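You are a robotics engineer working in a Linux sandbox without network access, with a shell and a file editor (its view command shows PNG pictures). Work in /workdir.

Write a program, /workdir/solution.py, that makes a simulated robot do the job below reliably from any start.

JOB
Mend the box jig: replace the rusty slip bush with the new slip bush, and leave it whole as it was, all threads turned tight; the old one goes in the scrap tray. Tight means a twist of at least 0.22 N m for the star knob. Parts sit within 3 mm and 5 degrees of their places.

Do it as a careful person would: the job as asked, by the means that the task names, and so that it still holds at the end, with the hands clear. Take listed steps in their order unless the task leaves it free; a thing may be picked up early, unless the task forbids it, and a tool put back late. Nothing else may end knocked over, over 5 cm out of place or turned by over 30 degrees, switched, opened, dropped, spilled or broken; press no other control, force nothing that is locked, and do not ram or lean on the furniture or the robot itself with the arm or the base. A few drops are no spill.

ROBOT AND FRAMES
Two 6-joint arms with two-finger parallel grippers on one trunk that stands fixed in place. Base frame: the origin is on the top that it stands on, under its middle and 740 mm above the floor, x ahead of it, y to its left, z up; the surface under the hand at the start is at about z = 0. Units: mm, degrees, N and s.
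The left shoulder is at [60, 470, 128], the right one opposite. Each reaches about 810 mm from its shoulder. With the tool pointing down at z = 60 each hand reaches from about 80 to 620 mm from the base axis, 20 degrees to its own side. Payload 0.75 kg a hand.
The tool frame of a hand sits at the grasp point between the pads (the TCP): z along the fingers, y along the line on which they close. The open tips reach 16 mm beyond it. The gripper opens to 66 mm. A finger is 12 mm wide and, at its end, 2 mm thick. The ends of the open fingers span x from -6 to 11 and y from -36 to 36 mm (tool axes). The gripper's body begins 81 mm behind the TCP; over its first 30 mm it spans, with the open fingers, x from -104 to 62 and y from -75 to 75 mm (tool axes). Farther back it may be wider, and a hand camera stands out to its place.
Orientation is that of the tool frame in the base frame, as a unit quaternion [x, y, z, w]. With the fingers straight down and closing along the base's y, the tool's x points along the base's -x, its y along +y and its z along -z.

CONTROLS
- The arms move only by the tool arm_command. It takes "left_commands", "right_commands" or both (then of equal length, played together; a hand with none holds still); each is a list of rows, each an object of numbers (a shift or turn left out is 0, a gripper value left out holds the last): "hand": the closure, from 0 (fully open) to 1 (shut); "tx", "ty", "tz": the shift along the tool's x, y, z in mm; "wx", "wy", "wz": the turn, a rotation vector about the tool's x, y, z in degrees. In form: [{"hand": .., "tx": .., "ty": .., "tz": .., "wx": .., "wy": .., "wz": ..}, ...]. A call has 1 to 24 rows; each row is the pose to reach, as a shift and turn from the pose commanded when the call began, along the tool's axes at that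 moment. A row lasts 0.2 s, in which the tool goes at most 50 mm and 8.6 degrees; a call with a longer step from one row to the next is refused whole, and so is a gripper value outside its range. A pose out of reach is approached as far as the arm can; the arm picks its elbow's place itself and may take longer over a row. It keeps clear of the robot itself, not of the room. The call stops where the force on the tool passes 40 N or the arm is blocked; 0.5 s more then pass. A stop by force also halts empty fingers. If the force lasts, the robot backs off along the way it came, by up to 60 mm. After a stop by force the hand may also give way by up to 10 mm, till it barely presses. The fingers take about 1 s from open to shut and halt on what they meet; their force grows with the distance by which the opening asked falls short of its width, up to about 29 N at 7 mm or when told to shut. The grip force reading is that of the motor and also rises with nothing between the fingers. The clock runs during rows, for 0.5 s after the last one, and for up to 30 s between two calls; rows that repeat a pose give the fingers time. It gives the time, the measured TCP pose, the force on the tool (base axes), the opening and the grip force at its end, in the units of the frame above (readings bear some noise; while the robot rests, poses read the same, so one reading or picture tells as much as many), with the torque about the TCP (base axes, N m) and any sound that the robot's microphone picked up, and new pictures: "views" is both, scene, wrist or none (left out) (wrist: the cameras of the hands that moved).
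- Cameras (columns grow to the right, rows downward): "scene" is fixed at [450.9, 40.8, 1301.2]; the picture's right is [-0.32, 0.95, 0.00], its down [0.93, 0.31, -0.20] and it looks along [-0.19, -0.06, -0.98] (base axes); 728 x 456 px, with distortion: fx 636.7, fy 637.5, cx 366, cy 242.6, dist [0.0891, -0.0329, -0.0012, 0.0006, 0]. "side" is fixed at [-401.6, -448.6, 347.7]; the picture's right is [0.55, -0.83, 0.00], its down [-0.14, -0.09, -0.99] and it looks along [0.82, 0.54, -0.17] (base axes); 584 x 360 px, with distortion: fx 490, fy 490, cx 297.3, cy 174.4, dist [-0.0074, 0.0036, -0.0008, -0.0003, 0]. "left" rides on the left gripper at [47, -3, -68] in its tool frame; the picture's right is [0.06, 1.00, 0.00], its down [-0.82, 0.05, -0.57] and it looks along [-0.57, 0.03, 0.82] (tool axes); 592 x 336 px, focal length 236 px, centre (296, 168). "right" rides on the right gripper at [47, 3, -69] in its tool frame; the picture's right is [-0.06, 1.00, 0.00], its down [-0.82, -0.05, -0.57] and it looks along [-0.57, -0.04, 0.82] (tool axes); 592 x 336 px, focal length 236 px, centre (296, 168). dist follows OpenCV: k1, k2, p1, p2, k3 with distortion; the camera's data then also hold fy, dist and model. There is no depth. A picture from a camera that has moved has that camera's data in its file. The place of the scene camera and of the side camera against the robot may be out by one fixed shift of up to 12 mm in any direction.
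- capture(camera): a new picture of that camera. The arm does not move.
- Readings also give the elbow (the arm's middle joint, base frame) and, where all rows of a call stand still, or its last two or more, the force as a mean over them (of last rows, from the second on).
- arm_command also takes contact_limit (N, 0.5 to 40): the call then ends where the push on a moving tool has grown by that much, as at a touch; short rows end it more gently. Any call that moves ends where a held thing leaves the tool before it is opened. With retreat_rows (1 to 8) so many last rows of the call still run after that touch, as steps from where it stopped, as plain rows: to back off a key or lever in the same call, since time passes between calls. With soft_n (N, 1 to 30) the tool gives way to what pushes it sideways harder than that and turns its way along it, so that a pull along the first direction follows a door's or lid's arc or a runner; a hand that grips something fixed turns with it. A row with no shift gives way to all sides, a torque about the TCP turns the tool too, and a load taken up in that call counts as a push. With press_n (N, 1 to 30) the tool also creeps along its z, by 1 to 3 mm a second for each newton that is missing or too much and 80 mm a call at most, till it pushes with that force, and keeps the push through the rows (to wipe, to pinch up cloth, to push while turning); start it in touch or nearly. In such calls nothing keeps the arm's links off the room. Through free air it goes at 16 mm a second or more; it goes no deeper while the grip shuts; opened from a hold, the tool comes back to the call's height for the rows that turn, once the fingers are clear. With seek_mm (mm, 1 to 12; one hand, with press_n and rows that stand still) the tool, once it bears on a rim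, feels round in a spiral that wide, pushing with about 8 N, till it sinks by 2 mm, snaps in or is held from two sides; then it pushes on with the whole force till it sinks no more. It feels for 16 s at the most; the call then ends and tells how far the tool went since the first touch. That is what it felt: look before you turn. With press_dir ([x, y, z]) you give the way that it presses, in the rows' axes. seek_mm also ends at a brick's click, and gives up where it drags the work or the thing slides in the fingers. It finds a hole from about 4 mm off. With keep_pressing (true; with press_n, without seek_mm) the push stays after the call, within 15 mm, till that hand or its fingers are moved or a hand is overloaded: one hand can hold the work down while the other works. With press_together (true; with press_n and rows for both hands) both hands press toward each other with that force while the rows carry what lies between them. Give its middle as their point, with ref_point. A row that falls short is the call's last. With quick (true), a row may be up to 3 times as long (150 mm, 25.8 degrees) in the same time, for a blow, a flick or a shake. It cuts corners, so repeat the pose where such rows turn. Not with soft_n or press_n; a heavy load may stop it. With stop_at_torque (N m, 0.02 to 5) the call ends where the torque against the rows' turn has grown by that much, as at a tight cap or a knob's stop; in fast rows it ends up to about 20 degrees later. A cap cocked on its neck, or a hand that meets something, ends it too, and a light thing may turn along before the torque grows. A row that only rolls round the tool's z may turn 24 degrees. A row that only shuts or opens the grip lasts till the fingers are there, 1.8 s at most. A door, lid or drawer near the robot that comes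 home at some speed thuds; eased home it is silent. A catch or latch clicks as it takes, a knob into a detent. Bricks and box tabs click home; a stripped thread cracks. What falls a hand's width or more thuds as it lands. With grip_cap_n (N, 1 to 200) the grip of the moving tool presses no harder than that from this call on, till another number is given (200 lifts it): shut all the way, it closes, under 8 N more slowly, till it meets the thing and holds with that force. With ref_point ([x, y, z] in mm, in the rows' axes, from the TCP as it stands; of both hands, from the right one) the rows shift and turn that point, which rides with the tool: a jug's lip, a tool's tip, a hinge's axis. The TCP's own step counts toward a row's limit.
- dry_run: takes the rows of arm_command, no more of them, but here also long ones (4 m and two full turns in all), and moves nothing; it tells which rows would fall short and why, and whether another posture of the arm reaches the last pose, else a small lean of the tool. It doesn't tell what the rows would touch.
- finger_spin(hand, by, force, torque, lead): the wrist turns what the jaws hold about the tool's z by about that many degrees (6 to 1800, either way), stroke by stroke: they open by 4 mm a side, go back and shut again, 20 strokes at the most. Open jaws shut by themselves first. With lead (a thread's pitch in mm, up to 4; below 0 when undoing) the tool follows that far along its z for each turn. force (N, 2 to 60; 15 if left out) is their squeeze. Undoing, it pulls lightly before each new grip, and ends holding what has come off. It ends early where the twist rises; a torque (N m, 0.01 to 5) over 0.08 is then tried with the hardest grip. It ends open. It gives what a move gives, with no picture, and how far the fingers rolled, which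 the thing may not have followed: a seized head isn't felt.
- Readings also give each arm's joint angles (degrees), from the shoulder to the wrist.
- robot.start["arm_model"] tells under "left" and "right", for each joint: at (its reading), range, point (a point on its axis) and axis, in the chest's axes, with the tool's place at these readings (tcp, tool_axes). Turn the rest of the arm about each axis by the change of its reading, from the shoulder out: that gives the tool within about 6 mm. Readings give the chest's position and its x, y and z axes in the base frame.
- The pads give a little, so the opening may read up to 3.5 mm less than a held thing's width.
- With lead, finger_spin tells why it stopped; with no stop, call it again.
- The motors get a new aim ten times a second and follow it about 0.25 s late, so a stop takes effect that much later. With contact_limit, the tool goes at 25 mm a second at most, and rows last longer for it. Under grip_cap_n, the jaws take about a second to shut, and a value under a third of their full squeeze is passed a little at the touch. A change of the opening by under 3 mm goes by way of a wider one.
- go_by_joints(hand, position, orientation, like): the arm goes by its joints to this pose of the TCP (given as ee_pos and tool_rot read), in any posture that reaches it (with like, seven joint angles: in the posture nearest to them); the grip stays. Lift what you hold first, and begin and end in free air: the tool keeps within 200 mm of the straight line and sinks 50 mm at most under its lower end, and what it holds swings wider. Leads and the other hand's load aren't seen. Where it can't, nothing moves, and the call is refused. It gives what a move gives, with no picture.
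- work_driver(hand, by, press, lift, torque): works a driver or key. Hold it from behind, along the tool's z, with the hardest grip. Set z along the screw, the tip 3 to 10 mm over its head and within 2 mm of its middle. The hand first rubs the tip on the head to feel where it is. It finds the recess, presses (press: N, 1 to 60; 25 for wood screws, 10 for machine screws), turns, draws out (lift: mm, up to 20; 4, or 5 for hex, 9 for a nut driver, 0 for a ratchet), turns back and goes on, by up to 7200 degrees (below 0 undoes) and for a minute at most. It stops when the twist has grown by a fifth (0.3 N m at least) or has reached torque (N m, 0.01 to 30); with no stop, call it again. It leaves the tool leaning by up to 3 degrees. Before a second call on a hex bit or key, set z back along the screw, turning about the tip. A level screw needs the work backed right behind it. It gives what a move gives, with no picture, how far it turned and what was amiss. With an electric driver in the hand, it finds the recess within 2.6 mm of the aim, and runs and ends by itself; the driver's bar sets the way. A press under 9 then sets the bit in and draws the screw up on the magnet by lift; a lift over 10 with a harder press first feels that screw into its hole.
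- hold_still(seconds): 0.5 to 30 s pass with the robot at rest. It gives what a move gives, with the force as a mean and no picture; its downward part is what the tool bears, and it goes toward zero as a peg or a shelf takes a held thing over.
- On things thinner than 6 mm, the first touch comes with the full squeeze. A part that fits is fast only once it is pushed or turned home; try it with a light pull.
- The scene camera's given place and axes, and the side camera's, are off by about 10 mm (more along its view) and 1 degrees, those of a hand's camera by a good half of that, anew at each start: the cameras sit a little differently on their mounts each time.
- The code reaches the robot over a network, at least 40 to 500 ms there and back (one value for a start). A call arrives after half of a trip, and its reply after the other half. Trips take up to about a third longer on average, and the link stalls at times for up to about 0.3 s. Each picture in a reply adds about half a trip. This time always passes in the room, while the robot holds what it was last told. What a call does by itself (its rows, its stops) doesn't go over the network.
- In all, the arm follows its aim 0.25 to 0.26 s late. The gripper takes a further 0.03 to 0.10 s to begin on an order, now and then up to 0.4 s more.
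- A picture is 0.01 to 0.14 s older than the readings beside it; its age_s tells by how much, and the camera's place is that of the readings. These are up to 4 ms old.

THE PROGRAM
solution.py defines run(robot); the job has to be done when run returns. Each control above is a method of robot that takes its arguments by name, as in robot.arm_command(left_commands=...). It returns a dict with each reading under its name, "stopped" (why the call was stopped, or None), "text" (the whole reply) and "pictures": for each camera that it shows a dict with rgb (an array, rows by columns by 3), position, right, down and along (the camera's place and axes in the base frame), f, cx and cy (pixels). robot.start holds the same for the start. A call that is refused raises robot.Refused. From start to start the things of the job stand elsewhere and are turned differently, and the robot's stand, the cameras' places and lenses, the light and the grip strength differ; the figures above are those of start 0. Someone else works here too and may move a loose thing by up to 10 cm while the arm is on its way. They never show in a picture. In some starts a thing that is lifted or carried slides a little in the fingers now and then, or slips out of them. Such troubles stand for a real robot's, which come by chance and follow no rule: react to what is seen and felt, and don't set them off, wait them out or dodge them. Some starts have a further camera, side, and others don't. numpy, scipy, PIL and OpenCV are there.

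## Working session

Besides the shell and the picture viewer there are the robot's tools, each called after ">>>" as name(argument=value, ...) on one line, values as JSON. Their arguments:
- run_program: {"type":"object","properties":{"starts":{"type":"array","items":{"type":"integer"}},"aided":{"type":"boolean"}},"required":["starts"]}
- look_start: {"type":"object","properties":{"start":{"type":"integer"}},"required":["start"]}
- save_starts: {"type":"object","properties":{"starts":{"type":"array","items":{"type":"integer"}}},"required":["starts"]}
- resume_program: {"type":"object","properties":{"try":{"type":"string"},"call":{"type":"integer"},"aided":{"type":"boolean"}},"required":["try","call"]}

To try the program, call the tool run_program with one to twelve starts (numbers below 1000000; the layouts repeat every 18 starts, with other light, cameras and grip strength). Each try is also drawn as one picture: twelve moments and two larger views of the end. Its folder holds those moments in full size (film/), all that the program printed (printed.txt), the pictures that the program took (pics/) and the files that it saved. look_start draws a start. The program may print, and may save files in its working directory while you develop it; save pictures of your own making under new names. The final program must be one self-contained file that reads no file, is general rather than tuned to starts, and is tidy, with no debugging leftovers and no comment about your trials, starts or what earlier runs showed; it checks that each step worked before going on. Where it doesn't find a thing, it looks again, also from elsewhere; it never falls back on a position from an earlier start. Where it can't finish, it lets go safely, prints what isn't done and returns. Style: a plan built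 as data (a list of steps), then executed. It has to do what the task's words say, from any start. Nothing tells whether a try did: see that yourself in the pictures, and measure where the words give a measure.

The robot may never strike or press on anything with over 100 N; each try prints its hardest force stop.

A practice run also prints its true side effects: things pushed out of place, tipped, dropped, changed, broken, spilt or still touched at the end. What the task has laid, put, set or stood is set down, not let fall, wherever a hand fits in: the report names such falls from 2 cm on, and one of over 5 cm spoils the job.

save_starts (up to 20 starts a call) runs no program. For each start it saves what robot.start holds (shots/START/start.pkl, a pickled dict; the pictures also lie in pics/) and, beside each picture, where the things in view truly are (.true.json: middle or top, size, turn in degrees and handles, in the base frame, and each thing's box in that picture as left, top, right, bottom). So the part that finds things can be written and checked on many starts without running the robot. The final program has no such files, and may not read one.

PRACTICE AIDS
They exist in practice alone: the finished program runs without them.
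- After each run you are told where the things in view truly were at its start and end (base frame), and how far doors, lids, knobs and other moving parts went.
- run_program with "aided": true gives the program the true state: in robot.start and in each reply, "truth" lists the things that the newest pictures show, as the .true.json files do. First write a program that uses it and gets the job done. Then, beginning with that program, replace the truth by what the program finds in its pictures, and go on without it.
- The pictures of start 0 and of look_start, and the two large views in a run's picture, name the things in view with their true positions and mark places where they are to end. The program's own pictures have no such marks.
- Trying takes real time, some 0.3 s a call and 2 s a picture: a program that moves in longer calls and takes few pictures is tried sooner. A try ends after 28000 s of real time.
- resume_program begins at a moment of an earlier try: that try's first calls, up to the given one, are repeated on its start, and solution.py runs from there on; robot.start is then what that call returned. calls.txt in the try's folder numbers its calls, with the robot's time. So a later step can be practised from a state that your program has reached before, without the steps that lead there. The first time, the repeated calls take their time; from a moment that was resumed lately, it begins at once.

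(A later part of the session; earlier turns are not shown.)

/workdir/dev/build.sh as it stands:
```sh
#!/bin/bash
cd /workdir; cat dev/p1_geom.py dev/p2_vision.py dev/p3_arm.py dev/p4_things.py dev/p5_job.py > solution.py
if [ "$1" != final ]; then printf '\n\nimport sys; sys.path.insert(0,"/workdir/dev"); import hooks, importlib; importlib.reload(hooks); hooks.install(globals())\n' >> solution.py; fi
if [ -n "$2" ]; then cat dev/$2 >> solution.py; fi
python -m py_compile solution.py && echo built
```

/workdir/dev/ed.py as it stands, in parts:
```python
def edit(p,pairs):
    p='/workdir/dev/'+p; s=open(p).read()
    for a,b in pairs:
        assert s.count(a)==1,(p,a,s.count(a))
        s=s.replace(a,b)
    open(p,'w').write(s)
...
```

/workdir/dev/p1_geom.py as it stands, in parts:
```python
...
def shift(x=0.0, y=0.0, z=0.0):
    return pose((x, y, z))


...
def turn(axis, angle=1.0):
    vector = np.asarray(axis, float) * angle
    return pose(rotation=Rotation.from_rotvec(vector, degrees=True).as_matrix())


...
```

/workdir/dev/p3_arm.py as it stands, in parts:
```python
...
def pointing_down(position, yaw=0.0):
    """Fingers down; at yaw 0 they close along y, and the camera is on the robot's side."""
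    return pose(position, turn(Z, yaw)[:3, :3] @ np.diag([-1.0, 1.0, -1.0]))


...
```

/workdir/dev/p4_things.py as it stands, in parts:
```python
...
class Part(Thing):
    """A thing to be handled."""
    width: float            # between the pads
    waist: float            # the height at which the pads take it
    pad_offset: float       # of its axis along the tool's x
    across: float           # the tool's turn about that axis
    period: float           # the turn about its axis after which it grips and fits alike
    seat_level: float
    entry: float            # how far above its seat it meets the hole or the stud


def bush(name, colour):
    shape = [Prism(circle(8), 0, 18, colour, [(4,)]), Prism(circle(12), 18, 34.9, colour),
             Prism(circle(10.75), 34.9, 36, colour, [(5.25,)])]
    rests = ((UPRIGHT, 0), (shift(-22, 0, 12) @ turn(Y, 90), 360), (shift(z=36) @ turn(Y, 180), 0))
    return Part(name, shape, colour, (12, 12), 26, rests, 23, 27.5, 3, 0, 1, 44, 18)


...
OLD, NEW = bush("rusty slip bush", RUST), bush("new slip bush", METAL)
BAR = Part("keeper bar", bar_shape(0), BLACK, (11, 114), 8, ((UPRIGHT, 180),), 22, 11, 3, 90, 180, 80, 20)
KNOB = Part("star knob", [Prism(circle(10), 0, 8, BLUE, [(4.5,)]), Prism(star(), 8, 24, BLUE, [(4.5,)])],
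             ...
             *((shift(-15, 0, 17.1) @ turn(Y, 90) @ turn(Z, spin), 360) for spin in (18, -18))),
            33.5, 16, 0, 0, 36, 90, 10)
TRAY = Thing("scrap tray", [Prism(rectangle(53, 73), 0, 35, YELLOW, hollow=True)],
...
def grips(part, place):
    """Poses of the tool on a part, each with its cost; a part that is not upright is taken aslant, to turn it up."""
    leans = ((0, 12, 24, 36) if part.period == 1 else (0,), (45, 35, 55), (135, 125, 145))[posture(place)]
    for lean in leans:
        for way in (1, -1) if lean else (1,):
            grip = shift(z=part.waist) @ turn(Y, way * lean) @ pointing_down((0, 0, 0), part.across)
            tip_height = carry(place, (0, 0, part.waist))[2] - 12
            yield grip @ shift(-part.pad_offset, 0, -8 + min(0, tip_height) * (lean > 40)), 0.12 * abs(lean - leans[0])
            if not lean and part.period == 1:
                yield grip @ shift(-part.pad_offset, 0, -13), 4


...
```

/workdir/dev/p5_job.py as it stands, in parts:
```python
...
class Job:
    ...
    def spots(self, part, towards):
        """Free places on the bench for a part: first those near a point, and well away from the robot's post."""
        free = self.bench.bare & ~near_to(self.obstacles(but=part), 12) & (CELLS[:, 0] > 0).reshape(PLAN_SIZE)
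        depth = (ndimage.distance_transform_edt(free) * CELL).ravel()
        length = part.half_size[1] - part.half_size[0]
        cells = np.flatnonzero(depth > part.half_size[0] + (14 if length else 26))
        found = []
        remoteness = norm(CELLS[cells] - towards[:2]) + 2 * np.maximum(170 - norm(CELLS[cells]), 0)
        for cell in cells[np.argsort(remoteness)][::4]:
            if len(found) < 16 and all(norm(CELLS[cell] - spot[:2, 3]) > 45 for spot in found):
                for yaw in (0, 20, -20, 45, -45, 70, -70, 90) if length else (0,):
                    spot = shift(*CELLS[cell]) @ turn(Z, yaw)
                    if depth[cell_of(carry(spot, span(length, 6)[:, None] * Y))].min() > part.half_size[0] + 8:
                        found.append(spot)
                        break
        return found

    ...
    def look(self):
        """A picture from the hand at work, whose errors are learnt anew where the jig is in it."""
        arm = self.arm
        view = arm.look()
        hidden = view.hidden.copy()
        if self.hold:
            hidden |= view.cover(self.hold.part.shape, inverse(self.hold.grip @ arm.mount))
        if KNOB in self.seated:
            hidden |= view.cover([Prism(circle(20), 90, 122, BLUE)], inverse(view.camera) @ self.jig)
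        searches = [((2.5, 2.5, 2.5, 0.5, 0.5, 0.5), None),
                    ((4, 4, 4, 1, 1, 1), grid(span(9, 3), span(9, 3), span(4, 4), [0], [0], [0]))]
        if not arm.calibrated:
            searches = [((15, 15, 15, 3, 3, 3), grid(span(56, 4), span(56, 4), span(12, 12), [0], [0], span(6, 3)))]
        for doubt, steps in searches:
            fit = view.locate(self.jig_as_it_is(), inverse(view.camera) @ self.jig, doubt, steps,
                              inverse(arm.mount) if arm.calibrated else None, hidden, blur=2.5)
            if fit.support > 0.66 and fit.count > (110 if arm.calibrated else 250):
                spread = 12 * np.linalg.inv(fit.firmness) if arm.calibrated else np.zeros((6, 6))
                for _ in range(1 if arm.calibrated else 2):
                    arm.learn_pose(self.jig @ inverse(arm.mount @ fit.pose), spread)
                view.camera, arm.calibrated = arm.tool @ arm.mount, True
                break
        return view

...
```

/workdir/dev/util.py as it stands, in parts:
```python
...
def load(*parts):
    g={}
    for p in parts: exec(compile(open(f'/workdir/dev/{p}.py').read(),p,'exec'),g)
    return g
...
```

```bash
cd /workdir; sed -n '421,$p' dev/p5_job.py
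```

```text
        return False

    def height_over(self, seat):
        return (self.arm.tool @ inverse(self.hold.grip))[2, 3] - seat[2, 3]

    # The knob on its stud

    def grip_knob(self, roll):
        """Shut the fingers on two faces of the knob, with the wrist at about this roll; tells how high the knob is."""
        grip, _ = next(grips(KNOB, UPRIGHT))

        def stance():
            frames = [shift(*self.places[KNOB][:3, 3]) @ turn(Z, yaw_of(self.places[KNOB]) + spin) @ grip
                      for spin in range(0, 360, 36)]
            rolls = [self.arm.posture_for(frame) for frame in frames]
            return frames[np.argmin([np.inf if joints is None else abs(joints[5] - roll) for joints in rolls])]

        self.arm.set_fingers(KNOB.width + 16)
        if norm(gap(stance(), self.arm.tool)[:3]) > 12:
            self.travel(self.arm.within_reach(lifted(stance(), 24)))
        else:
            self.go(stance())
        if not self.sight(KNOB):
            self.let_go()
            raise Trouble("the star knob is not to be seen on its stud")
        miss = gap(stance(), self.arm.tool)
        if norm(miss[:2]) > 1 or abs(miss[2]) > 2.5 or abs(miss[5]) > 2:
            self.settle(stance(), 1.2)
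        self.arm.set_fingers(0)
        if abs(self.arm.opening - KNOB.width) > 4:
            raise Trouble("the fingers have missed the star knob")
        return self.places[KNOB][2, 3] - KNOB.seat_level

    def turn_knob(self, angle, **options):
        """Turn the gripped knob, clockwise down its thread; tells whether it went all the way."""
        before = self.arm.joints[5]
        went = self.arm.roll(angle, advance=PITCH * angle / 360, **options)
        turned = self.arm.joints[5] - before
        self.places[KNOB] = moved(self.places[KNOB], np.array([0, 0, -PITCH * turned / 360, 0, 0, -turned]))
        return went

    def knob_comes_off(self):
        """Try the gripped knob with a light pull."""
        start = self.arm.tool
        self.go(lifted(start, 7), pace=2, free=False)
        if self.arm.tool[2, 3] > start[2, 3] + 3:
            return True
        self.go(lifted(start, -1), pace=2, free=False)
        return False

    def arm_for_knob(self):
        return min(self.arms, key=lambda arm: max(norm(arm.to_wrist(pointing_down(carry(self.jig, 140 * Z)))), 565)
                   + 5 * (arm is not self.arm))

    # The steps of the plan

    def survey(self):
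        view = self.overview()
        found = search(view, JIG, coloured_spots(view, JIG, np.zeros(PLAN_SIZE)), (15, 15, 10, 1, 1, 5))
        if not found or found[0].merit < LIKELY:
            raise Trouble("the jig is not to be seen")
        jig = found[0].place
        self.bench.camera_rise -= jig[2, 3]
        view.camera = lifted(view.camera, -jig[2, 3])
        self.jig = shift(*jig[:2, 3]) @ turn(Z, yaw_of(jig))
        self.places.update({part: self.seat_of(part) for part in (BAR, KNOB)})
        self.bench.learn(view, view.cover(JIG.shape, inverse(view.camera) @ self.jig) | view.colours[YELLOW])
        self.note(TRAY, self.sightings(view, TRAY), SURE)

    def undo_knob(self):
        self.use(self.arm_for_knob())
        for _ in range(14):
            if KNOB not in self.seated:
                return
            height = self.grip_knob(STROKE / 2)
            if not self.turn_knob(-STROKE):
                raise Trouble("the star knob does not turn")
            grip = inverse(self.places[KNOB]) @ self.arm.tool
            if height > THREAD_LENGTH - 1.7 and self.knob_comes_off():
                self.seated.discard(KNOB)
                self.lift_out(KNOB, grip)
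        raise Trouble("the star knob does not come off its thread")

    def set_aside(self, part):
        def targets():
            return self.spots(part, self.jig[:3, 3] - 60 * X + 100 * unit(self.arm.shoulder - self.jig[:3, 3]))

        if not self.hold:
            self.fetch(part, targets)
        self.set_down(targets())

    def find_rusty(self):
        for height in (150, 190, 120):
            if not self.stand_over(self.jig[:3, 3] - 10 * X, height):
                continue
            view = self.look()
            tops = [view.project(carry(inverse(view.camera) @ self.jig, raised(circle(8.5, 0, y), 80))) for y in BUSH_ROW]
            rust = [(view.read(view.colours[RUST], top) & view.contains(top)).mean() for top in tops]
            if max(rust) > 0.5:
                self.hole = BUSH_ROW[np.argmax(rust)]
                self.places[OLD] = self.seat_of(OLD)
                return
        raise Trouble("no bush looks rusty")

    def tray_places(self):
        if TRAY not in self.places:
            self.find(TRAY)
        tray = shift(*self.places[TRAY][:2, 3], 4) @ turn(Z, yaw_of(self.places[TRAY]))
        return [tray @ shift(x, y) for x, y in ((0, 0), (0, -30), (0, 30), (-15, -35), (-15, 35))]

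    def scrapped(self):
        if OLD not in self.places or TRAY not in self.places:
            return False
        middle = carry(inverse(self.places[TRAY]) @ self.places[OLD], 18 * Z)
        return (np.abs(middle[:2]) < TRAY.half_size).all() and middle[2] < 30

    def scrap(self):
        if OLD not in self.places:
            self.find(OLD)
        if self.scrapped():
            return
        self.fetch(OLD, self.tray_places)
        place = self.carry_over(self.tray_places(), 90)
        if not self.sight(TRAY):
            self.miss(TRAY, place[:3, 3])
            raise Trouble("the scrap tray has gone")
        self.set_down(self.tray_places())
        self.sight(TRAY)
        if not self.scrapped():
            raise Trouble("the rusty bush is not in the tray")

    def fit(self, part):
        self.fetch(part, lambda: [self.seat_of(part)])
        self.put_in(part)
        self.seated.add(part)
        self.let_go()
        if not self.sight(part) or norm(gap(self.places[part], self.seat_of(part))[:3]) > 3:
            self.miss(part, self.seat_of(part)[:3, 3])
            raise Trouble(f"the {part.name} is not to be seen in its place")

    def start_knob(self):
        self.fetch(KNOB, lambda: [self.seat_of(KNOB)])
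        self.put_in(KNOB, THREAD_LENGTH, -STROKE / 2)
        self.turn_knob(STROKE / 2 - self.arm.joints[5], pace=12.5, stop_at_torque=0.15)
        if self.knob_comes_off():
            raise Trouble("the star knob has not caught its thread")
        self.seated.add(KNOB)
        self.hold = None

    def tighten(self):
        arm, twists_read = self.arm, [0.0]
        for _ in range(14):
            height = self.grip_knob(-STROKE / 2)
            while arm.joints[5] < STROKE / 2 - 6:
                if max(twists_read) < SNUG and self.turn_knob(STROKE / 2 - arm.joints[5], pace=12.5, stop_at_torque=0.12):
                    if height > 2.5:
                        self.free_running.append(arm.torque)
                        break
                else:
                    self.turn_knob(4)
                twists_read.append(arm.torque - np.median(self.free_running or [0.1]))
                if min(twists_read[-2:]) > TIGHT:
                    self.let_go()
                    if not self.sight(KNOB) or self.places[KNOB][2, 3] > KNOB.seat_level + 2.5:
                        raise Trouble("the star knob is not down on the bar")
                    return
        raise Trouble("the star knob does not come tight")

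    def finish(self):
        self.overview()

    def recover(self):
        if self.hold:
            self.check_load()
            self.go(self.arm.within_reach(lifted(self.arm.tool, 20)), pace=5, free=False)
            self.set_down(self.spots(self.hold.part, self.arm.tool[:3, 3]))
        elif self.arm.tool[2, 3] < 150:
            self.let_go()


Step = namedtuple("Step", "aim skill arguments")
PLAN = [
    Step("find the jig and the tray", Job.survey, ()),
    Step("find the new bush", Job.find, (NEW,)),
    Step("undo the star knob", Job.undo_knob, ()),
    Step("set the star knob aside", Job.set_aside, (KNOB,)),
    Step("set the keeper bar aside", Job.set_aside, (BAR,)),
    Step("find the rusty bush", Job.find_rusty, ()),
    Step("put the rusty bush in the scrap tray", Job.scrap, ()),
    Step("fit the new bush", Job.fit, (NEW,)),
    Step("put the keeper bar back", Job.fit, (BAR,)),
    Step("start the star knob on its thread", Job.start_knob, ()),
    Step("turn the star knob tight", Job.tighten, ()),
    Step("take the hands clear", Job.finish, ()),
]


def run(robot):
    job = Job(robot)
    for number, step in enumerate(PLAN):
        for _ in range(4):
            try:
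                step.skill(job, *step.arguments)
                break
            except Trouble as trouble:
                print(f"Trying to {step.aim}: {trouble}.")
                try:
                    job.recover()
                except Trouble as more:
                    print(f"Recovering: {more}.")
        else:
            print("Not done: " + "; ".join(step.aim for step in PLAN[number:]) + ".")
            return
    print("The jig is mended.")
```

```bash
cd /workdir; cat dev/hooks.py dev/x1.py dev/brief.sh dev/showlog.py dev/ed.py; ls runs; cat dev/t2.py
```

```text
"""dev only: logging wrappers"""
import sys, time, pickle, functools, traceback
import numpy as np
np.set_printoptions(precision=2, suppress=True, linewidth=220)
T0=time.time()
def install(g):
    Job,Arm,Link,View=g['Job'],g['Arm'],g['Link'],g['View']
    out=open('dbg.txt','w',buffering=1); S=dict(depth=0,job=None,truth={},calls=0,pics=[])
    def P(*a): print('  '*S['depth']+' '.join(str(x) for x in a),file=out)
    g['DBG']=P
    def short(x):
        if isinstance(x,np.ndarray) and x.shape==(4,4):
            j=S['job'].jig if S['job'] is not None and S['job'].jig is not None else np.eye(4)
            f=g['inverse'](j)@x
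            if f[2,2]<-0.3 and abs(np.linalg.det(f[:3,:3])-1)<1e-3: f=f@g['turn'](g['Y'],180); t='v'
            else: t=''
            return t+str(np.r_[f[:3,3],g['yaw_of'](f),g['angle_between'](f[:3,2],g['Z'])].round(1))
        if hasattr(x,'name'): return x.name
        if hasattr(x,'side'): return x.side
        if isinstance(x,(list,tuple)): return '('+','.join(short(y) for y in x[:4])+('..' if len(x)>4 else '')+')'
        if isinstance(x,(float,np.floating)): return f'{x:.2f}'
        if isinstance(x,(View,)) or callable(x): return '_'
        if isinstance(x,np.ndarray) and x.size>12: return 'arr'
        return str(x)
    def wrap(cls,name,after=None,pre=True):
        f=getattr(cls,name)
        @functools.wraps(f)
        def w(self,*a,**k):
            if cls is Job: S['job']=self
            head=f"{name} {' '.join(short(x) for x in a)} {' '.join(f'{n}={short(v)}' for n,v in k.items())}"
            if pre: P(head); S['depth']+=1
            try: r=f(self,*a,**k)
            except Exception as e:
                if pre: S['depth']-=1
                P('!!',name,repr(e)); raise
            if pre: S['depth']-=1
            if after: P(('=> ' if pre else head+' => ')+after(self,r,*a))
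            return r
        setattr(cls,name,w)
    def tru(t):
        v=S['truth'].get(t.name)
        return '' if v is None else f' TRUE {v}'
    def armst(a):
        L=a.link.last
        return f"#{S['calls']} {a.side[0]} {short(a.tool)} op {a.opening} F{L[a.side+'_wrist_force']} Tz {L[a.side+'_torque'][2]}"+(f" STOP {L['stopped']}" if L.get('stopped') else '')
    for n in 'stand_over survey undo_knob set_aside find_rusty scrap fit start_knob tighten finish recover fetch lift_out let_go set_down put_in carry_over find overview travel'.split():
        if hasattr(Job,n): wrap(Job,n)
    wrap(Job,'pick',lambda s,r,*a:str(r)); wrap(Job,'grip_knob',lambda s,r,*a:short(r))
    wrap(Job,'choose',lambda s,r,*a:'None' if r is None else f'{r.merit:.1f} {r.arm.side} tool '+short(r.place@r.grip),pre=False)
    wrap(Job,'sight',lambda s,r,t,*a:f"{r} {short(s.places.get(t))}{tru(t)}")
    wrap(Job,'see_grip',lambda s,r,*a:'held '+str(g['untwist'](g['inverse'](s.hold.grip)@g['turn'](g['Y'],180)))+' at '+short(s.arm.tool@g['inverse'](s.hold.grip))+tru(s.hold.part))
    for n in('move','roll','seek','set_fingers'): wrap(Arm,n,lambda s,r,*a:armst(s),pre=False)
    wrap(Arm,'find_mount',lambda s,r:str(r),pre=False)
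    lp=Arm.learn_pose
    def learn(self,T,sp): P('learn',g['gap'](T,self.tool),S.get('fit'),'sd',np.sqrt(np.diag(sp))); lp(self,T,sp)
    Arm.learn_pose=learn
    lo=View.locate
    def loc(self,*a,**k):
        r=lo(self,*a,**k); S['fit']=(round(float(r.support),2),r.count)
        if sys._getframe(1).f_code.co_name in('see_grip',) or (sys._getframe(1).f_code.co_name=='look' and r.support<=0.66 and r.count>40): P('fit',sys._getframe(1).f_code.co_name,S['fit'])
        return r
    View.locate=loc
    se=g['search']
    def search(view,thing,*a,**k):
        r=se(view,thing,*a,**k); P('search',thing.name,short(r[:2])); return r
    g['search']=search
    tk=g['track']
    def track(view,thing,last):
        r=tk(view,thing,last); P('track',thing.name,short(r)); return r
    g['track']=track
    ro=g['route']
    def route(*a):
        t=time.process_time(); r=ro(*a); t=time.process_time()-t
        if t>2: P(f'SLOW route {t:.1f}')
        return r
    g['route']=route
    lk=Arm.look
    def look(self):
        v=lk(self); j=S['job']
        S['pics'].append(dict(tag=f"#{S['calls']}",pic=self.link.last['pictures'][self.side],camera=v.camera,hidden=v.hidden.copy(),mount=self.mount,opening=self.opening,truth=self.link.last.get('truth'),J=j.jig,hold=None if not j.hold else (j.hold.part.name,j.hold.grip),places={t.name:p for t,p in j.places.items()},seated=[t.name for t in j.seated],hole=j.hole))
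        P(f"pic {len(S['pics'])-1} #{S['calls']}"); return v
    Arm.look=look
    ca=Link.call
    def call(self,name,**k):
        S['calls']+=1; r=ca(self,name,**k)
        for t in r.get('truth') or []:
            if 'centre' in t:
                if t['name']=='star knob' and 'K' not in S: S['K']=np.array(t['centre'])*(1,1,0)
                S['truth'][t['name']]=((np.array(t['centre'])-S.get('K',0)).tolist(),t['yaw'],t['tilt'])
        j=S['job']
        if j is not None and j.hold and name!='capture' and 'K' in S:
            t=[t for t in r.get('truth') or [] if t['name']==j.hold.part.name and 'centre' in t]
            if t:
                c=g['carry'](g['inverse'](g['inverse'](j.jig)@j.hold.arm.tool),np.array(t[0]['centre'])-S['K']); key=j.hold.part.name
                tl=t[0]['tilt']; o=S.get('inhand')
                if o and o[0]==key and o[3]==S['calls']-1-S.get('ncap',0) and (np.linalg.norm(c-o[1])>2.5) and np.linalg.norm(j.hold.arm.tool[:3,3]-o[4])<60: P('SLIDE?',key,o[1],'->',c,'tilt',o[2],'->',tl)
                S['inhand']=(key,c,tl,S['calls'],j.hold.arm.tool[:3,3]); S['ncap']=0
        elif name=='capture': S['ncap']=S.get('ncap',0)+1
        for t in r.get('truth') or []:
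            if 'centre' in t and t['name'] in ('new slip bush','rusty slip bush','keeper bar','star knob','scrap tray') and 'K' in S:
                o=S.setdefault('seen',{}).get(t['name']); c=np.array(t['centre'])-S['K']; S['seen'][t['name']]=c
                if o is not None and np.linalg.norm(c-o)>4 and not (j and j.hold and j.hold.part.name==t['name']): P('MOVED',t['name'],o,'->',c,'tilt',t['tilt'],'call',S['calls'])
        extra=[l for l in r.get('text','').split('\n') if l and not l.startswith(('left_','right_','chest','clock','truth','fingers rolled'))]
        extra=[l for l in extra if 'joints allow a turn' not in l and 'stops so far' not in l]
        if extra and name!='capture': P('TEXT',' | '.join(extra)[:300])
        if S['calls']-S.get('base',0)>S.get('limit',520): raise RuntimeError('too many calls')
        return r
    Link.call=call
    for i,st in enumerate(g['PLAN']): g['PLAN'][i]=st._replace(skill=getattr(Job,st.skill.__name__))
    things={t.name:t for t in (g[n] for n in 'OLD NEW BAR KNOB TRAY JIG'.split())}
    import copy, os
    def dump(j,name):
        d={k:v for k,v in j.__dict__.items() if k not in('link','arms','arm','bench','places','seated','hold')}
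        st=dict(calls=S['calls'],K=S.get('K'),plain=d,arms=[{k:v for k,v in a.__dict__.items() if k!='link'} for a in j.arms],arm=j.arms.index(j.arm),bench=j.bench.__dict__,places={t.name:p for t,p in j.places.items()},seated=[t.name for t in j.seated],hold=None if not j.hold else (j.hold.part.name,j.hold.grip),start={k:j.link.last[k] for k in('arm_model','chest position')})
        pickle.dump(st,open(f'state_{name}_{S["calls"]}.pkl','wb')); P(f'STATE {name} after call {S["calls"]} real {time.time()-T0:.0f} cpu {time.process_time():.0f} clock {j.link.last["clock"]}')
    def restore(robot,path):
        st=pickle.load(open(path,'rb')); robot.start.update(st['start']); j=Job0(robot)
        j.__dict__.update(st['plain'])
        for a,d in zip(j.arms,st['arms']): a.__dict__.update(d)
        j.arm=j.arms[st['arm']]; j.bench.__dict__.update(st['bench'])
        j.places={things[n]:p for n,p in st['places'].items()}; j.seated={things[n] for n in st['seated']}
        j.hold=None if not st['hold'] else g['Hold'](j.arm,things[st['hold'][0]],st['hold'][1])
        S['calls']=S['base']=st['calls']; S['job']=j
        if st['K'] is not None: S['K']=st['K']
        return j
    Job0=Job; g['restore']=restore; g['dump']=dump; g['S']=S; g['short']=short; g['armst']=armst
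    def snap(i,f):
        def w(j,*a): dump(j,str(i)); return f(j,*a)
        return w
    for i,st in enumerate(g['PLAN']): g['PLAN'][i]=st._replace(skill=snap(i,st.skill))
    run0=g['run']
    def run(robot):
        if 'experiment' in g: return g['experiment'](robot)
        if 'RESUME' in g:
            path,first=g['RESUME']; g['Job']=lambda r:restore(r,path); del g['PLAN'][:first]
        run0(robot)
    def run2(robot):
        pr=print
        def both(*a,**k): pr(*a,**k); P('PRINT',*a)
        g['print']=both
        try: run(robot)
        except Exception: P(traceback.format_exc()); raise
        finally: pickle.dump(S['pics'],open('log.pkl','wb'))
    g['run']=run2
def experiment(robot):
    job=restore(robot,'/workdir/runs/010_start10/state_6.pkl'); part=NEW
    job.fetch(part, lambda: [job.seat_of(part)])
    arm=job.arm
    seat=job.carry_over([job.seat_of(part)], part.entry+20)
    for dx,dy,f in [(0.7,0,7),(0,1,7),(-1.2,0,7),(0,-1.6,7),(2,0,7),(-1.5,1.5,7),(0,3,7),(-3,0,7),(1.5,-1.5,4),(2,2,12)]:
        DBG('==== offset',dx,dy,f)
        s=shift(dx,dy)@seat
        arm.move(lifted(s@job.hold.grip, part.entry+12),pace=8)
        job.feel_grip()
        arm.move(lifted(s@job.hold.grip, part.entry+4),pace=3)
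        arm.move(lifted(s@job.hold.grip, part.entry-4),pace=1.5,free=False)
        DBG('height',job.height_over(seat),S['truth'][part.name])
        if job.height_over(seat)>part.entry-2:
            arm.seek(f)
            DBG('height after seek',job.height_over(seat),S['truth'][part.name],job.link.last['clock'])
        job.go(lifted(arm.tool, part.entry + 16 - job.height_over(seat)), pace=4, free=False)
#!/bin/bash
for d in "$@"; do echo "== $d"; grep -E "STATE|SLIDE|MOVED|PRINT|!!|seek |TEXT|Traceback|Error|pick .*=> False|^ *=> False|^ *find " $d/dbg.txt | grep -v "torque grew\|TEXT the .* tool went" | sed 's/^ *//' | cut -c1-170; done
import sys; sys.path.insert(0,'/workdir/dev')
from util import *
log=pickle.load(open(sys.argv[1]+'/log.pkl','rb')); ims=[]
for i in map(int,sys.argv[4:]):
    im=cv2.resize(log[i]['pic']['rgb'][...,::-1],None,fx=float(sys.argv[3]),fy=float(sys.argv[3]),interpolation=cv2.INTER_CUBIC).copy()
    cv2.putText(im,f"{i} {log[i]['tag']}",(4,14),0,0.5,(0,255,0),1); ims.append(im)
tile(ims,int(sys.argv[2]),'/tmp/m.png')
def edit(p,pairs):
    p='/workdir/dev/'+p; s=open(p).read()
    for a,b in pairs:
        assert s.count(a)==1,(p,a,s.count(a))
        s=s.replace(a,b)
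    open(p,'w').write(s)
def between(p,a,b,new):
    p='/workdir/dev/'+p; s=open(p).read(); assert s.count(a)==1,(a,s.count(a)); i=s.index(a); j=s.index(b,i); open(p,'w').write(s[:i]+new+s[j:])
003_start0
004_start0
005_start0
005_start10
005_start5
005_start7
006_start10
007_start4
008_start4
009_start10
010_start10
011_start10
012_start10
013_start1
013_start2
013_start4
014_start12
014_start14
014_start17
014_start2
014_start3
014_start6
014_start8
014_start9
015_start14
015_start2
015_start3
015_start6
015_start8
015_start9
import sys; sys.path.insert(0,'/workdir/dev')
from util import *
g=load('p1_geom','p2_vision','p3_arm','p4_things'); globals().update(g)
from multiprocessing import Pool
def one(s):
    st=pickle.load(open(f'/workdir/shots/{s}/start.pkl','rb')); T=json.load(open(glob.glob(f'/workdir/shots/{s}/pics/*scene.true.json')[0]))
    T=T if isinstance(T,list) else T['things']
    tr={t['name']:t for t in T if 'centre' in t}
    t0=time.process_time(); view=View(st['pictures']['scene'])
    r=search(view,JIG,coloured_spots(view,JIG,np.zeros(PLAN_SIZE)),(15,15,10,1,1,5)); jig=r[0].place; jm=r[0].merit
    view.camera=shift(z=-jig[2,3])@view.camera; jig=shift(*jig[:2,3])@turn(Z,yaw_of(jig))
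    b=Bench([np.array([60,470,128]),np.array([60,-470,128])]); b.learn(view,view.cover(JIG.shape,inverse(view.camera)@jig)|view.colours[YELLOW])
    r=search(view,NEW,coloured_spots(view,NEW,b.floors(),view.cover(jig_shape()[1:],inverse(view.camera)@jig)))
    tm=search(view,TRAY,coloured_spots(view,TRAY,b.floors()))[0].merit
    K=np.array(tr['star knob']['centre'])*(1,1,0) if 'star knob' in tr else None
    if 'new slip bush' not in tr or K is None: return f'{s} no truth'
    want=np.array(tr['new slip bush']['centre'])-K
    d=[norm(carry(inverse(jig)@x.place,(0,0,18))-want) for x in r]
    k=int(np.argmin(d)) if d else -1
    fal=[(round(float(x.merit),2),(inverse(jig)@x.place)[:2,3].round().tolist(),posture(x.place)) for x,e in zip(r,d) if e>15][:1]
    return f"{s} jig {jm:.2f} tray {tm:.2f} rank {k if d and d[k]<15 else None} merit {r[k].merit if d else 0:.2f} err {d[k] if d else 0:.1f} post {posture(r[k].place) if d else 0}/{tr['new slip bush']['tilt']} false {fal} {time.process_time()-t0:.1f}s"
if __name__=='__main__':
    ss=[int(x) for x in sys.argv[1:]] or sorted(int(x) for x in os.listdir('/workdir/shots'))
    cv2.setNumThreads(1)
    with Pool(2) as p:
        for l in p.imap(one,ss): print(l,flush=True)
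```

```bash
cd /workdir; grep -h "learn" runs/015_*/dbg.txt | sed 's/^ *//' | python -c "
import sys,re,numpy as np
R=[]
for l in sys.stdin:
    v=[float(x) for x in re.findall(r'-?\d+\.?\d*(?:e-?\d+)?',l)]
    if len(v)==14: R.append(v)
R=np.array(R); sd=R[:,8:11].max(1); np.set_printoptions(precision=2,suppress=True)
for a,b in [(0.01,0.5),(0.5,1),(1,1.5),(1.5,2),(2,3),(3,9)]:
    m=(sd>=a)&(sd<b); print(a,b,m.sum(),'rms',np.sqrt((R[m,:6]**2).mean(0)),'count',R[m,7].mean())
"; grep -n -B12 -A25 "slipped" runs/014_start8/dbg.txt | cut -c1-200 | head -80
```

```text
0.01 0.5 68 rms [0.67 0.5  0.53 0.23 0.23 0.08] count 287.54411764705884
0.5 1 87 rms [0.65 0.61 0.65 0.25 0.25 0.12] count 270.4597701149425
1 1.5 7 rms [1.61 0.91 1.83 0.46 0.54 0.28] count 246.42857142857142
1.5 2 4 rms [0.63 0.7  1.52 0.31 0.2  0.17] count 324.75
2 3 27 rms [2.16 1.6  1.92 0.51 0.32 0.16] count 245.33333333333334
3 9 14 rms [0.95 1.98 1.24 0.16 0.33 0.17] count 139.85714285714286
112-      pic 10 #66
113-      learn [-0.7   0.32 -0.16 -0.11 -0.3  -0.04] (0.83, 215)
114-      fit see_grip (0.7, 69)
115-    => held [  0.02  -0.23  23.06   0.82   0.71 109.76] at [ -0.5  -0.3 124.6 120.    0.7] TRUE ([-1.0, -1.0, 136.0], 48.0, 1)
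116-STATE 2 after call 66 real 204 cpu 10 clock 158.2
117-set_aside star knob 
118-  set_down ([-117.7  -72.     0.     0.     0. ],[-141.7 -114.     0.     0.     0. ],[-120.7  -24.     0.     0.     0. ],[-162.7  -69.     0.     0.     0. ]..) 
119-    carry_over ([-117.7  -72.     0.     0.     0. ],[-141.7 -114.     0.     0.     0. ],[-120.7  -24.     0.     0.     0. ],[-162.7  -69.     0.     0.     0. ]..) 35 
120-      travel v[-142.  -113.8   58.1    1.8    0.9] 
121-        SLIDE? star knob [-1.12 -0.79 11.79] -> [23.88 45.65 45.61] tilt 1 -> 180
122-        TEXT stopped in row 14 (right hand): the held thing left the tool; the commanded pose is now the measured one
123-        move v[  -0.3   -0.3  147.6 -130.2    0.3] v[ -1.2 -57.  147.6   1.8   0.9] v[-142.  -113.8  147.6    1.8    0.9] v[-142.  -113.8   58.1    1.8    0.9]  => #67 r v[ -0.8 -20.2 147.3 152.9 
124:      !! travel Trouble('the star knob has slipped out of the fingers')
125:    !! carry_over Trouble('the star knob has slipped out of the fingers')
126:  !! set_down Trouble('the star knob has slipped out of the fingers')
127:!! set_aside Trouble('the star knob has slipped out of the fingers')
128:PRINT Trying to set the star knob aside: the star knob has slipped out of the fingers.
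129-recover  
130-  let_go  
131-    set_fingers 14.00  => #69 r v[ -0.6 -20.  147.3 153.    0.5] op 14.1 F[0.4, 2.2, 1.0] Tz -0.03
132-    move v[ -0.6 -20.  179.3 153.    0.5] pace=10 => #70 r v[  0.1 -20.3 177.5 152.8   0.7] op 14.1 F[0.9, -0.9, -3.0] Tz 0.02
133-STATE 2 after call 70 real 212 cpu 10 clock 166.3
134-set_aside star knob 
135-  fetch star knob _ 
136-    find star knob 
137-      stand_over [212.94 -38.23   0.  ] 200 
138-        set_fingers 66.00  => #71 r v[ -0.  -20.5 179.2 152.8   0.7] op 65.9 F[-0.8, -0.4, -1.2] Tz 0.01
139-        travel v[ -0.8 -20.2 200.    0.    0. ] 
140-          move v[ -0.  -20.5 200.  152.8   0.7] v[ -0.8 -20.2 200.    0.    0. ] v[ -0.8 -20.2 200.    0.    0. ]  => #72 r v[ -0.1 -20.7 200.6  -0.2   0.2] op 65.9 F[0.5, 3.2, -0.4] Tz 0.02
141-      pic 11 #73
142-      learn [ 0.02 -0.17  0.22  0.21  0.5  -0.06] (0.78, 545)
143-      search star knob ((0.21,[ 47.7 -84.2  17.1 -29.9  90. ]),(0.18,[  31.3 -100.2   17.2   29.    90. ]))
144-      overview  
145-        travel v[ 106.5 -481.8  288.    10.     0. ] right 
146-          move v[ -0.1 -20.8 288.   -0.2   0.4] v[ 106.5 -481.8  288.    10.     0. ] v[ 106.5 -481.8  288.    10.     0. ]  => #74 r v[ 103.7 -481.9  289.6   10.1    0.2] op 65.9 F[-3.5, 1.1, -2.
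147-      search star knob ()
148-      stand_over [220   0   0] 200 
149-        set_fingers 66.00  => #76 r v[ 104.  -482.   290.    10.1    0.2] op 65.9 F[-3.2, 1.8, -1.6] Tz -0.02
150-        travel v[  6.3  18.  200.    0.    0. ] 
151-          move v[ 104.  -482.   290.    10.1    0.2] v[ -4.7 -13.1 290.    0.    0. ] v[  6.3  18.  200.    0.    0. ]  => #77 r v[  5.5  17.3 200.   -0.3   0.2] op 65.9 F[0.0, 0.8, 2.6] Tz 0.0
152-      pic 12 #78
153-      learn [ 0.86 -0.25 -0.23  0.12  0.14  0.  ] (0.78, 507)
```

```bash
cd /workdir/dev; python - <<'E'
from ed import *
edit('p4_things.py',[
("    across: float           # the tool's turn about that axis\n","    across: tuple           # the tool's turns about that axis\n"),
("rests, 23, 27.5, 3, 0, 1, 44, 18)","rests, 23, 27.5, 3, (0,), 1, 44, 18)"),
("22, 11, 3, 90, 180, 80, 20)","22, 11, 3, (90, 270), 360, 80, 20)"),
("33.5, 16, 0, 0, 36, 90, 10)","33.5, 16, 0, (0,), 36, 90, 10)"),
("""    for lean in leans:
        for way in (1, -1) if lean else (1,):
            grip = shift(z=part.waist) @ turn(Y, way * lean) @ pointing_down((0, 0, 0), part.across)
""","""    for lean, across in product(leans, part.across):
        for way in (1, -1) if lean else (1,):
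            grip = shift(z=part.waist) @ turn(Y, way * lean) @ pointing_down((0, 0, 0), across)
"""),
])
edit('p5_job.py',[
("(0, 20, -20, 45, -45, 70, -70, 90)","(0, 20, -20, 45, -45, 65, -65)"),
("""                for _ in range(1 if arm.calibrated else 2):
                    arm.learn_pose""","""                if np.diag(spread)[:3].max() > 2 ** 2:
                    break
                for _ in range(1 if arm.calibrated else 2):
                    arm.learn_pose"""),
])
E
./build.sh; python - <<'E'
import json,glob
for s in range(18):
    T=json.load(open(glob.glob(f'/workdir/shots/{s}/pics/*scene.true.json')[0])); T=T if isinstance(T,list) else T['things']
    print(s,[(t['name'][:6],t.get('centre'),t.get('yaw'),t.get('tilt')) for t in T if t['name'] in('keeper bar','new slip bush','scrap tray')])
E
```

```text
built
0 [('new sl', [251.0, -80.0, 18.0], -9.0, 0), ('keeper', [322.0, -120.0, 85.0], -90.0, 0), ('scrap ', None, -90.0, None), ('scrap ', [292.0, 150.0, 18.0], -90.0, 0)]
1 [('new sl', [148.0, -261.0, 18.0], 105.0, 0), ('keeper', [222.0, 30.0, 85.0], -90.0, 0), ('scrap ', None, -90.0, None), ('scrap ', [192.0, 300.0, 18.0], -90.0, 0)]
2 [('new sl', [215.0, -360.0, 18.0], 78.0, 0), ('keeper', [222.0, -70.0, 85.0], -90.0, 0), ('scrap ', None, -90.0, None), ('scrap ', [192.0, 200.0, 18.0], -90.0, 0)]
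3 [('new sl', [303.0, -440.0, 12.0], 1.0, 90), ('keeper', [322.0, -120.0, 85.0], -90.0, 0), ('scrap ', None, -90.0, None)]
4 [('new sl', [212.0, -228.0, 18.0], 19.0, 0), ('keeper', [322.0, -20.0, 85.0], -90.0, 0), ('scrap ', None, -90.0, None), ('scrap ', [292.0, 250.0, 18.0], -90.0, 0)]
5 [('new sl', [285.0, -215.0, 18.0], 98.0, 0), ('keeper', [272.0, -70.0, 85.0], -90.0, 0), ('scrap ', None, -90.0, None), ('scrap ', [242.0, 200.0, 18.0], -90.0, 0)]
6 [('new sl', [278.0, -141.0, 18.0], -56.0, 0), ('keeper', [322.0, 30.0, 85.0], -90.0, 0), ('scrap ', None, -90.0, None), ('scrap ', [292.0, 300.0, 18.0], -90.0, 0)]
7 [('new sl', [153.0, -177.0, 18.0], -126.0, 0), ('keeper', [222.0, -70.0, 85.0], -90.0, 0), ('scrap ', None, -90.0, None), ('scrap ', [192.0, 200.0, 18.0], -90.0, 0)]
8 [('new sl', [151.0, -139.0, 18.0], -33.0, 0), ('keeper', [222.0, -20.0, 85.0], -90.0, 0), ('scrap ', None, -90.0, None), ('scrap ', [192.0, 250.0, 18.0], -90.0, 0)]
9 [('new sl', [123.0, -164.0, 18.0], -71.0, 0), ('keeper', [172.0, -20.0, 85.0], -90.0, 0), ('scrap ', None, -90.0, None), ('scrap ', [142.0, 250.0, 18.0], -90.0, 0)]
10 [('new sl', [156.0, -207.0, 18.0], 101.0, 0), ('keeper', [322.0, -20.0, 85.0], -90.0, 0), ('scrap ', None, -90.0, None), ('scrap ', [292.0, 250.0, 18.0], -90.0, 0)]
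11 [('new sl', [169.0, -103.0, 18.0], -125.0, 0), ('keeper', [322.0, -70.0, 85.0], -90.0, 0), ('scrap ', None, -90.0, None), ('scrap ', [292.0, 200.0, 18.0], -90.0, 0)]
12 [('new sl', [411.0, -108.0, 18.0], 159.0, 0), ('keeper', [322.0, -120.0, 85.0], -90.0, 0), ('scrap ', None, -90.0, None), ('scrap ', [292.0, 150.0, 18.0], -90.0, 0)]
13 [('new sl', [315.0, -90.0, 18.0], 22.0, 0), ('keeper', [222.0, -20.0, 85.0], -90.0, 0), ('scrap ', None, -90.0, None), ('scrap ', [192.0, 250.0, 18.0], -90.0, 0)]
14 [('new sl', [405.0, -54.0, 18.0], -126.0, 0), ('keeper', [322.0, 30.0, 85.0], -90.0, 0), ('scrap ', None, -90.0, None), ('scrap ', [292.0, 300.0, 18.0], -90.0, 0)]
15 [('new sl', [244.0, -161.0, 18.0], 90.0, 0), ('keeper', [172.0, -20.0, 85.0], -90.0, 0), ('scrap ', None, -90.0, None), ('scrap ', [142.0, 250.0, 18.0], -90.0, 0)]
16 [('new sl', [213.0, -180.0, 18.0], -112.0, 0), ('keeper', [172.0, -20.0, 85.0], -90.0, 0), ('scrap ', None, -90.0, None), ('scrap ', [142.0, 250.0, 18.0], -90.0, 0)]
17 [('new sl', [399.0, -104.0, 18.0], -27.0, 0), ('keeper', [322.0, -120.0, 85.0], -90.0, 0), ('scrap ', None, -90.0, None), ('scrap ', [292.0, 150.0, 18.0], -90.0, 0)]
```

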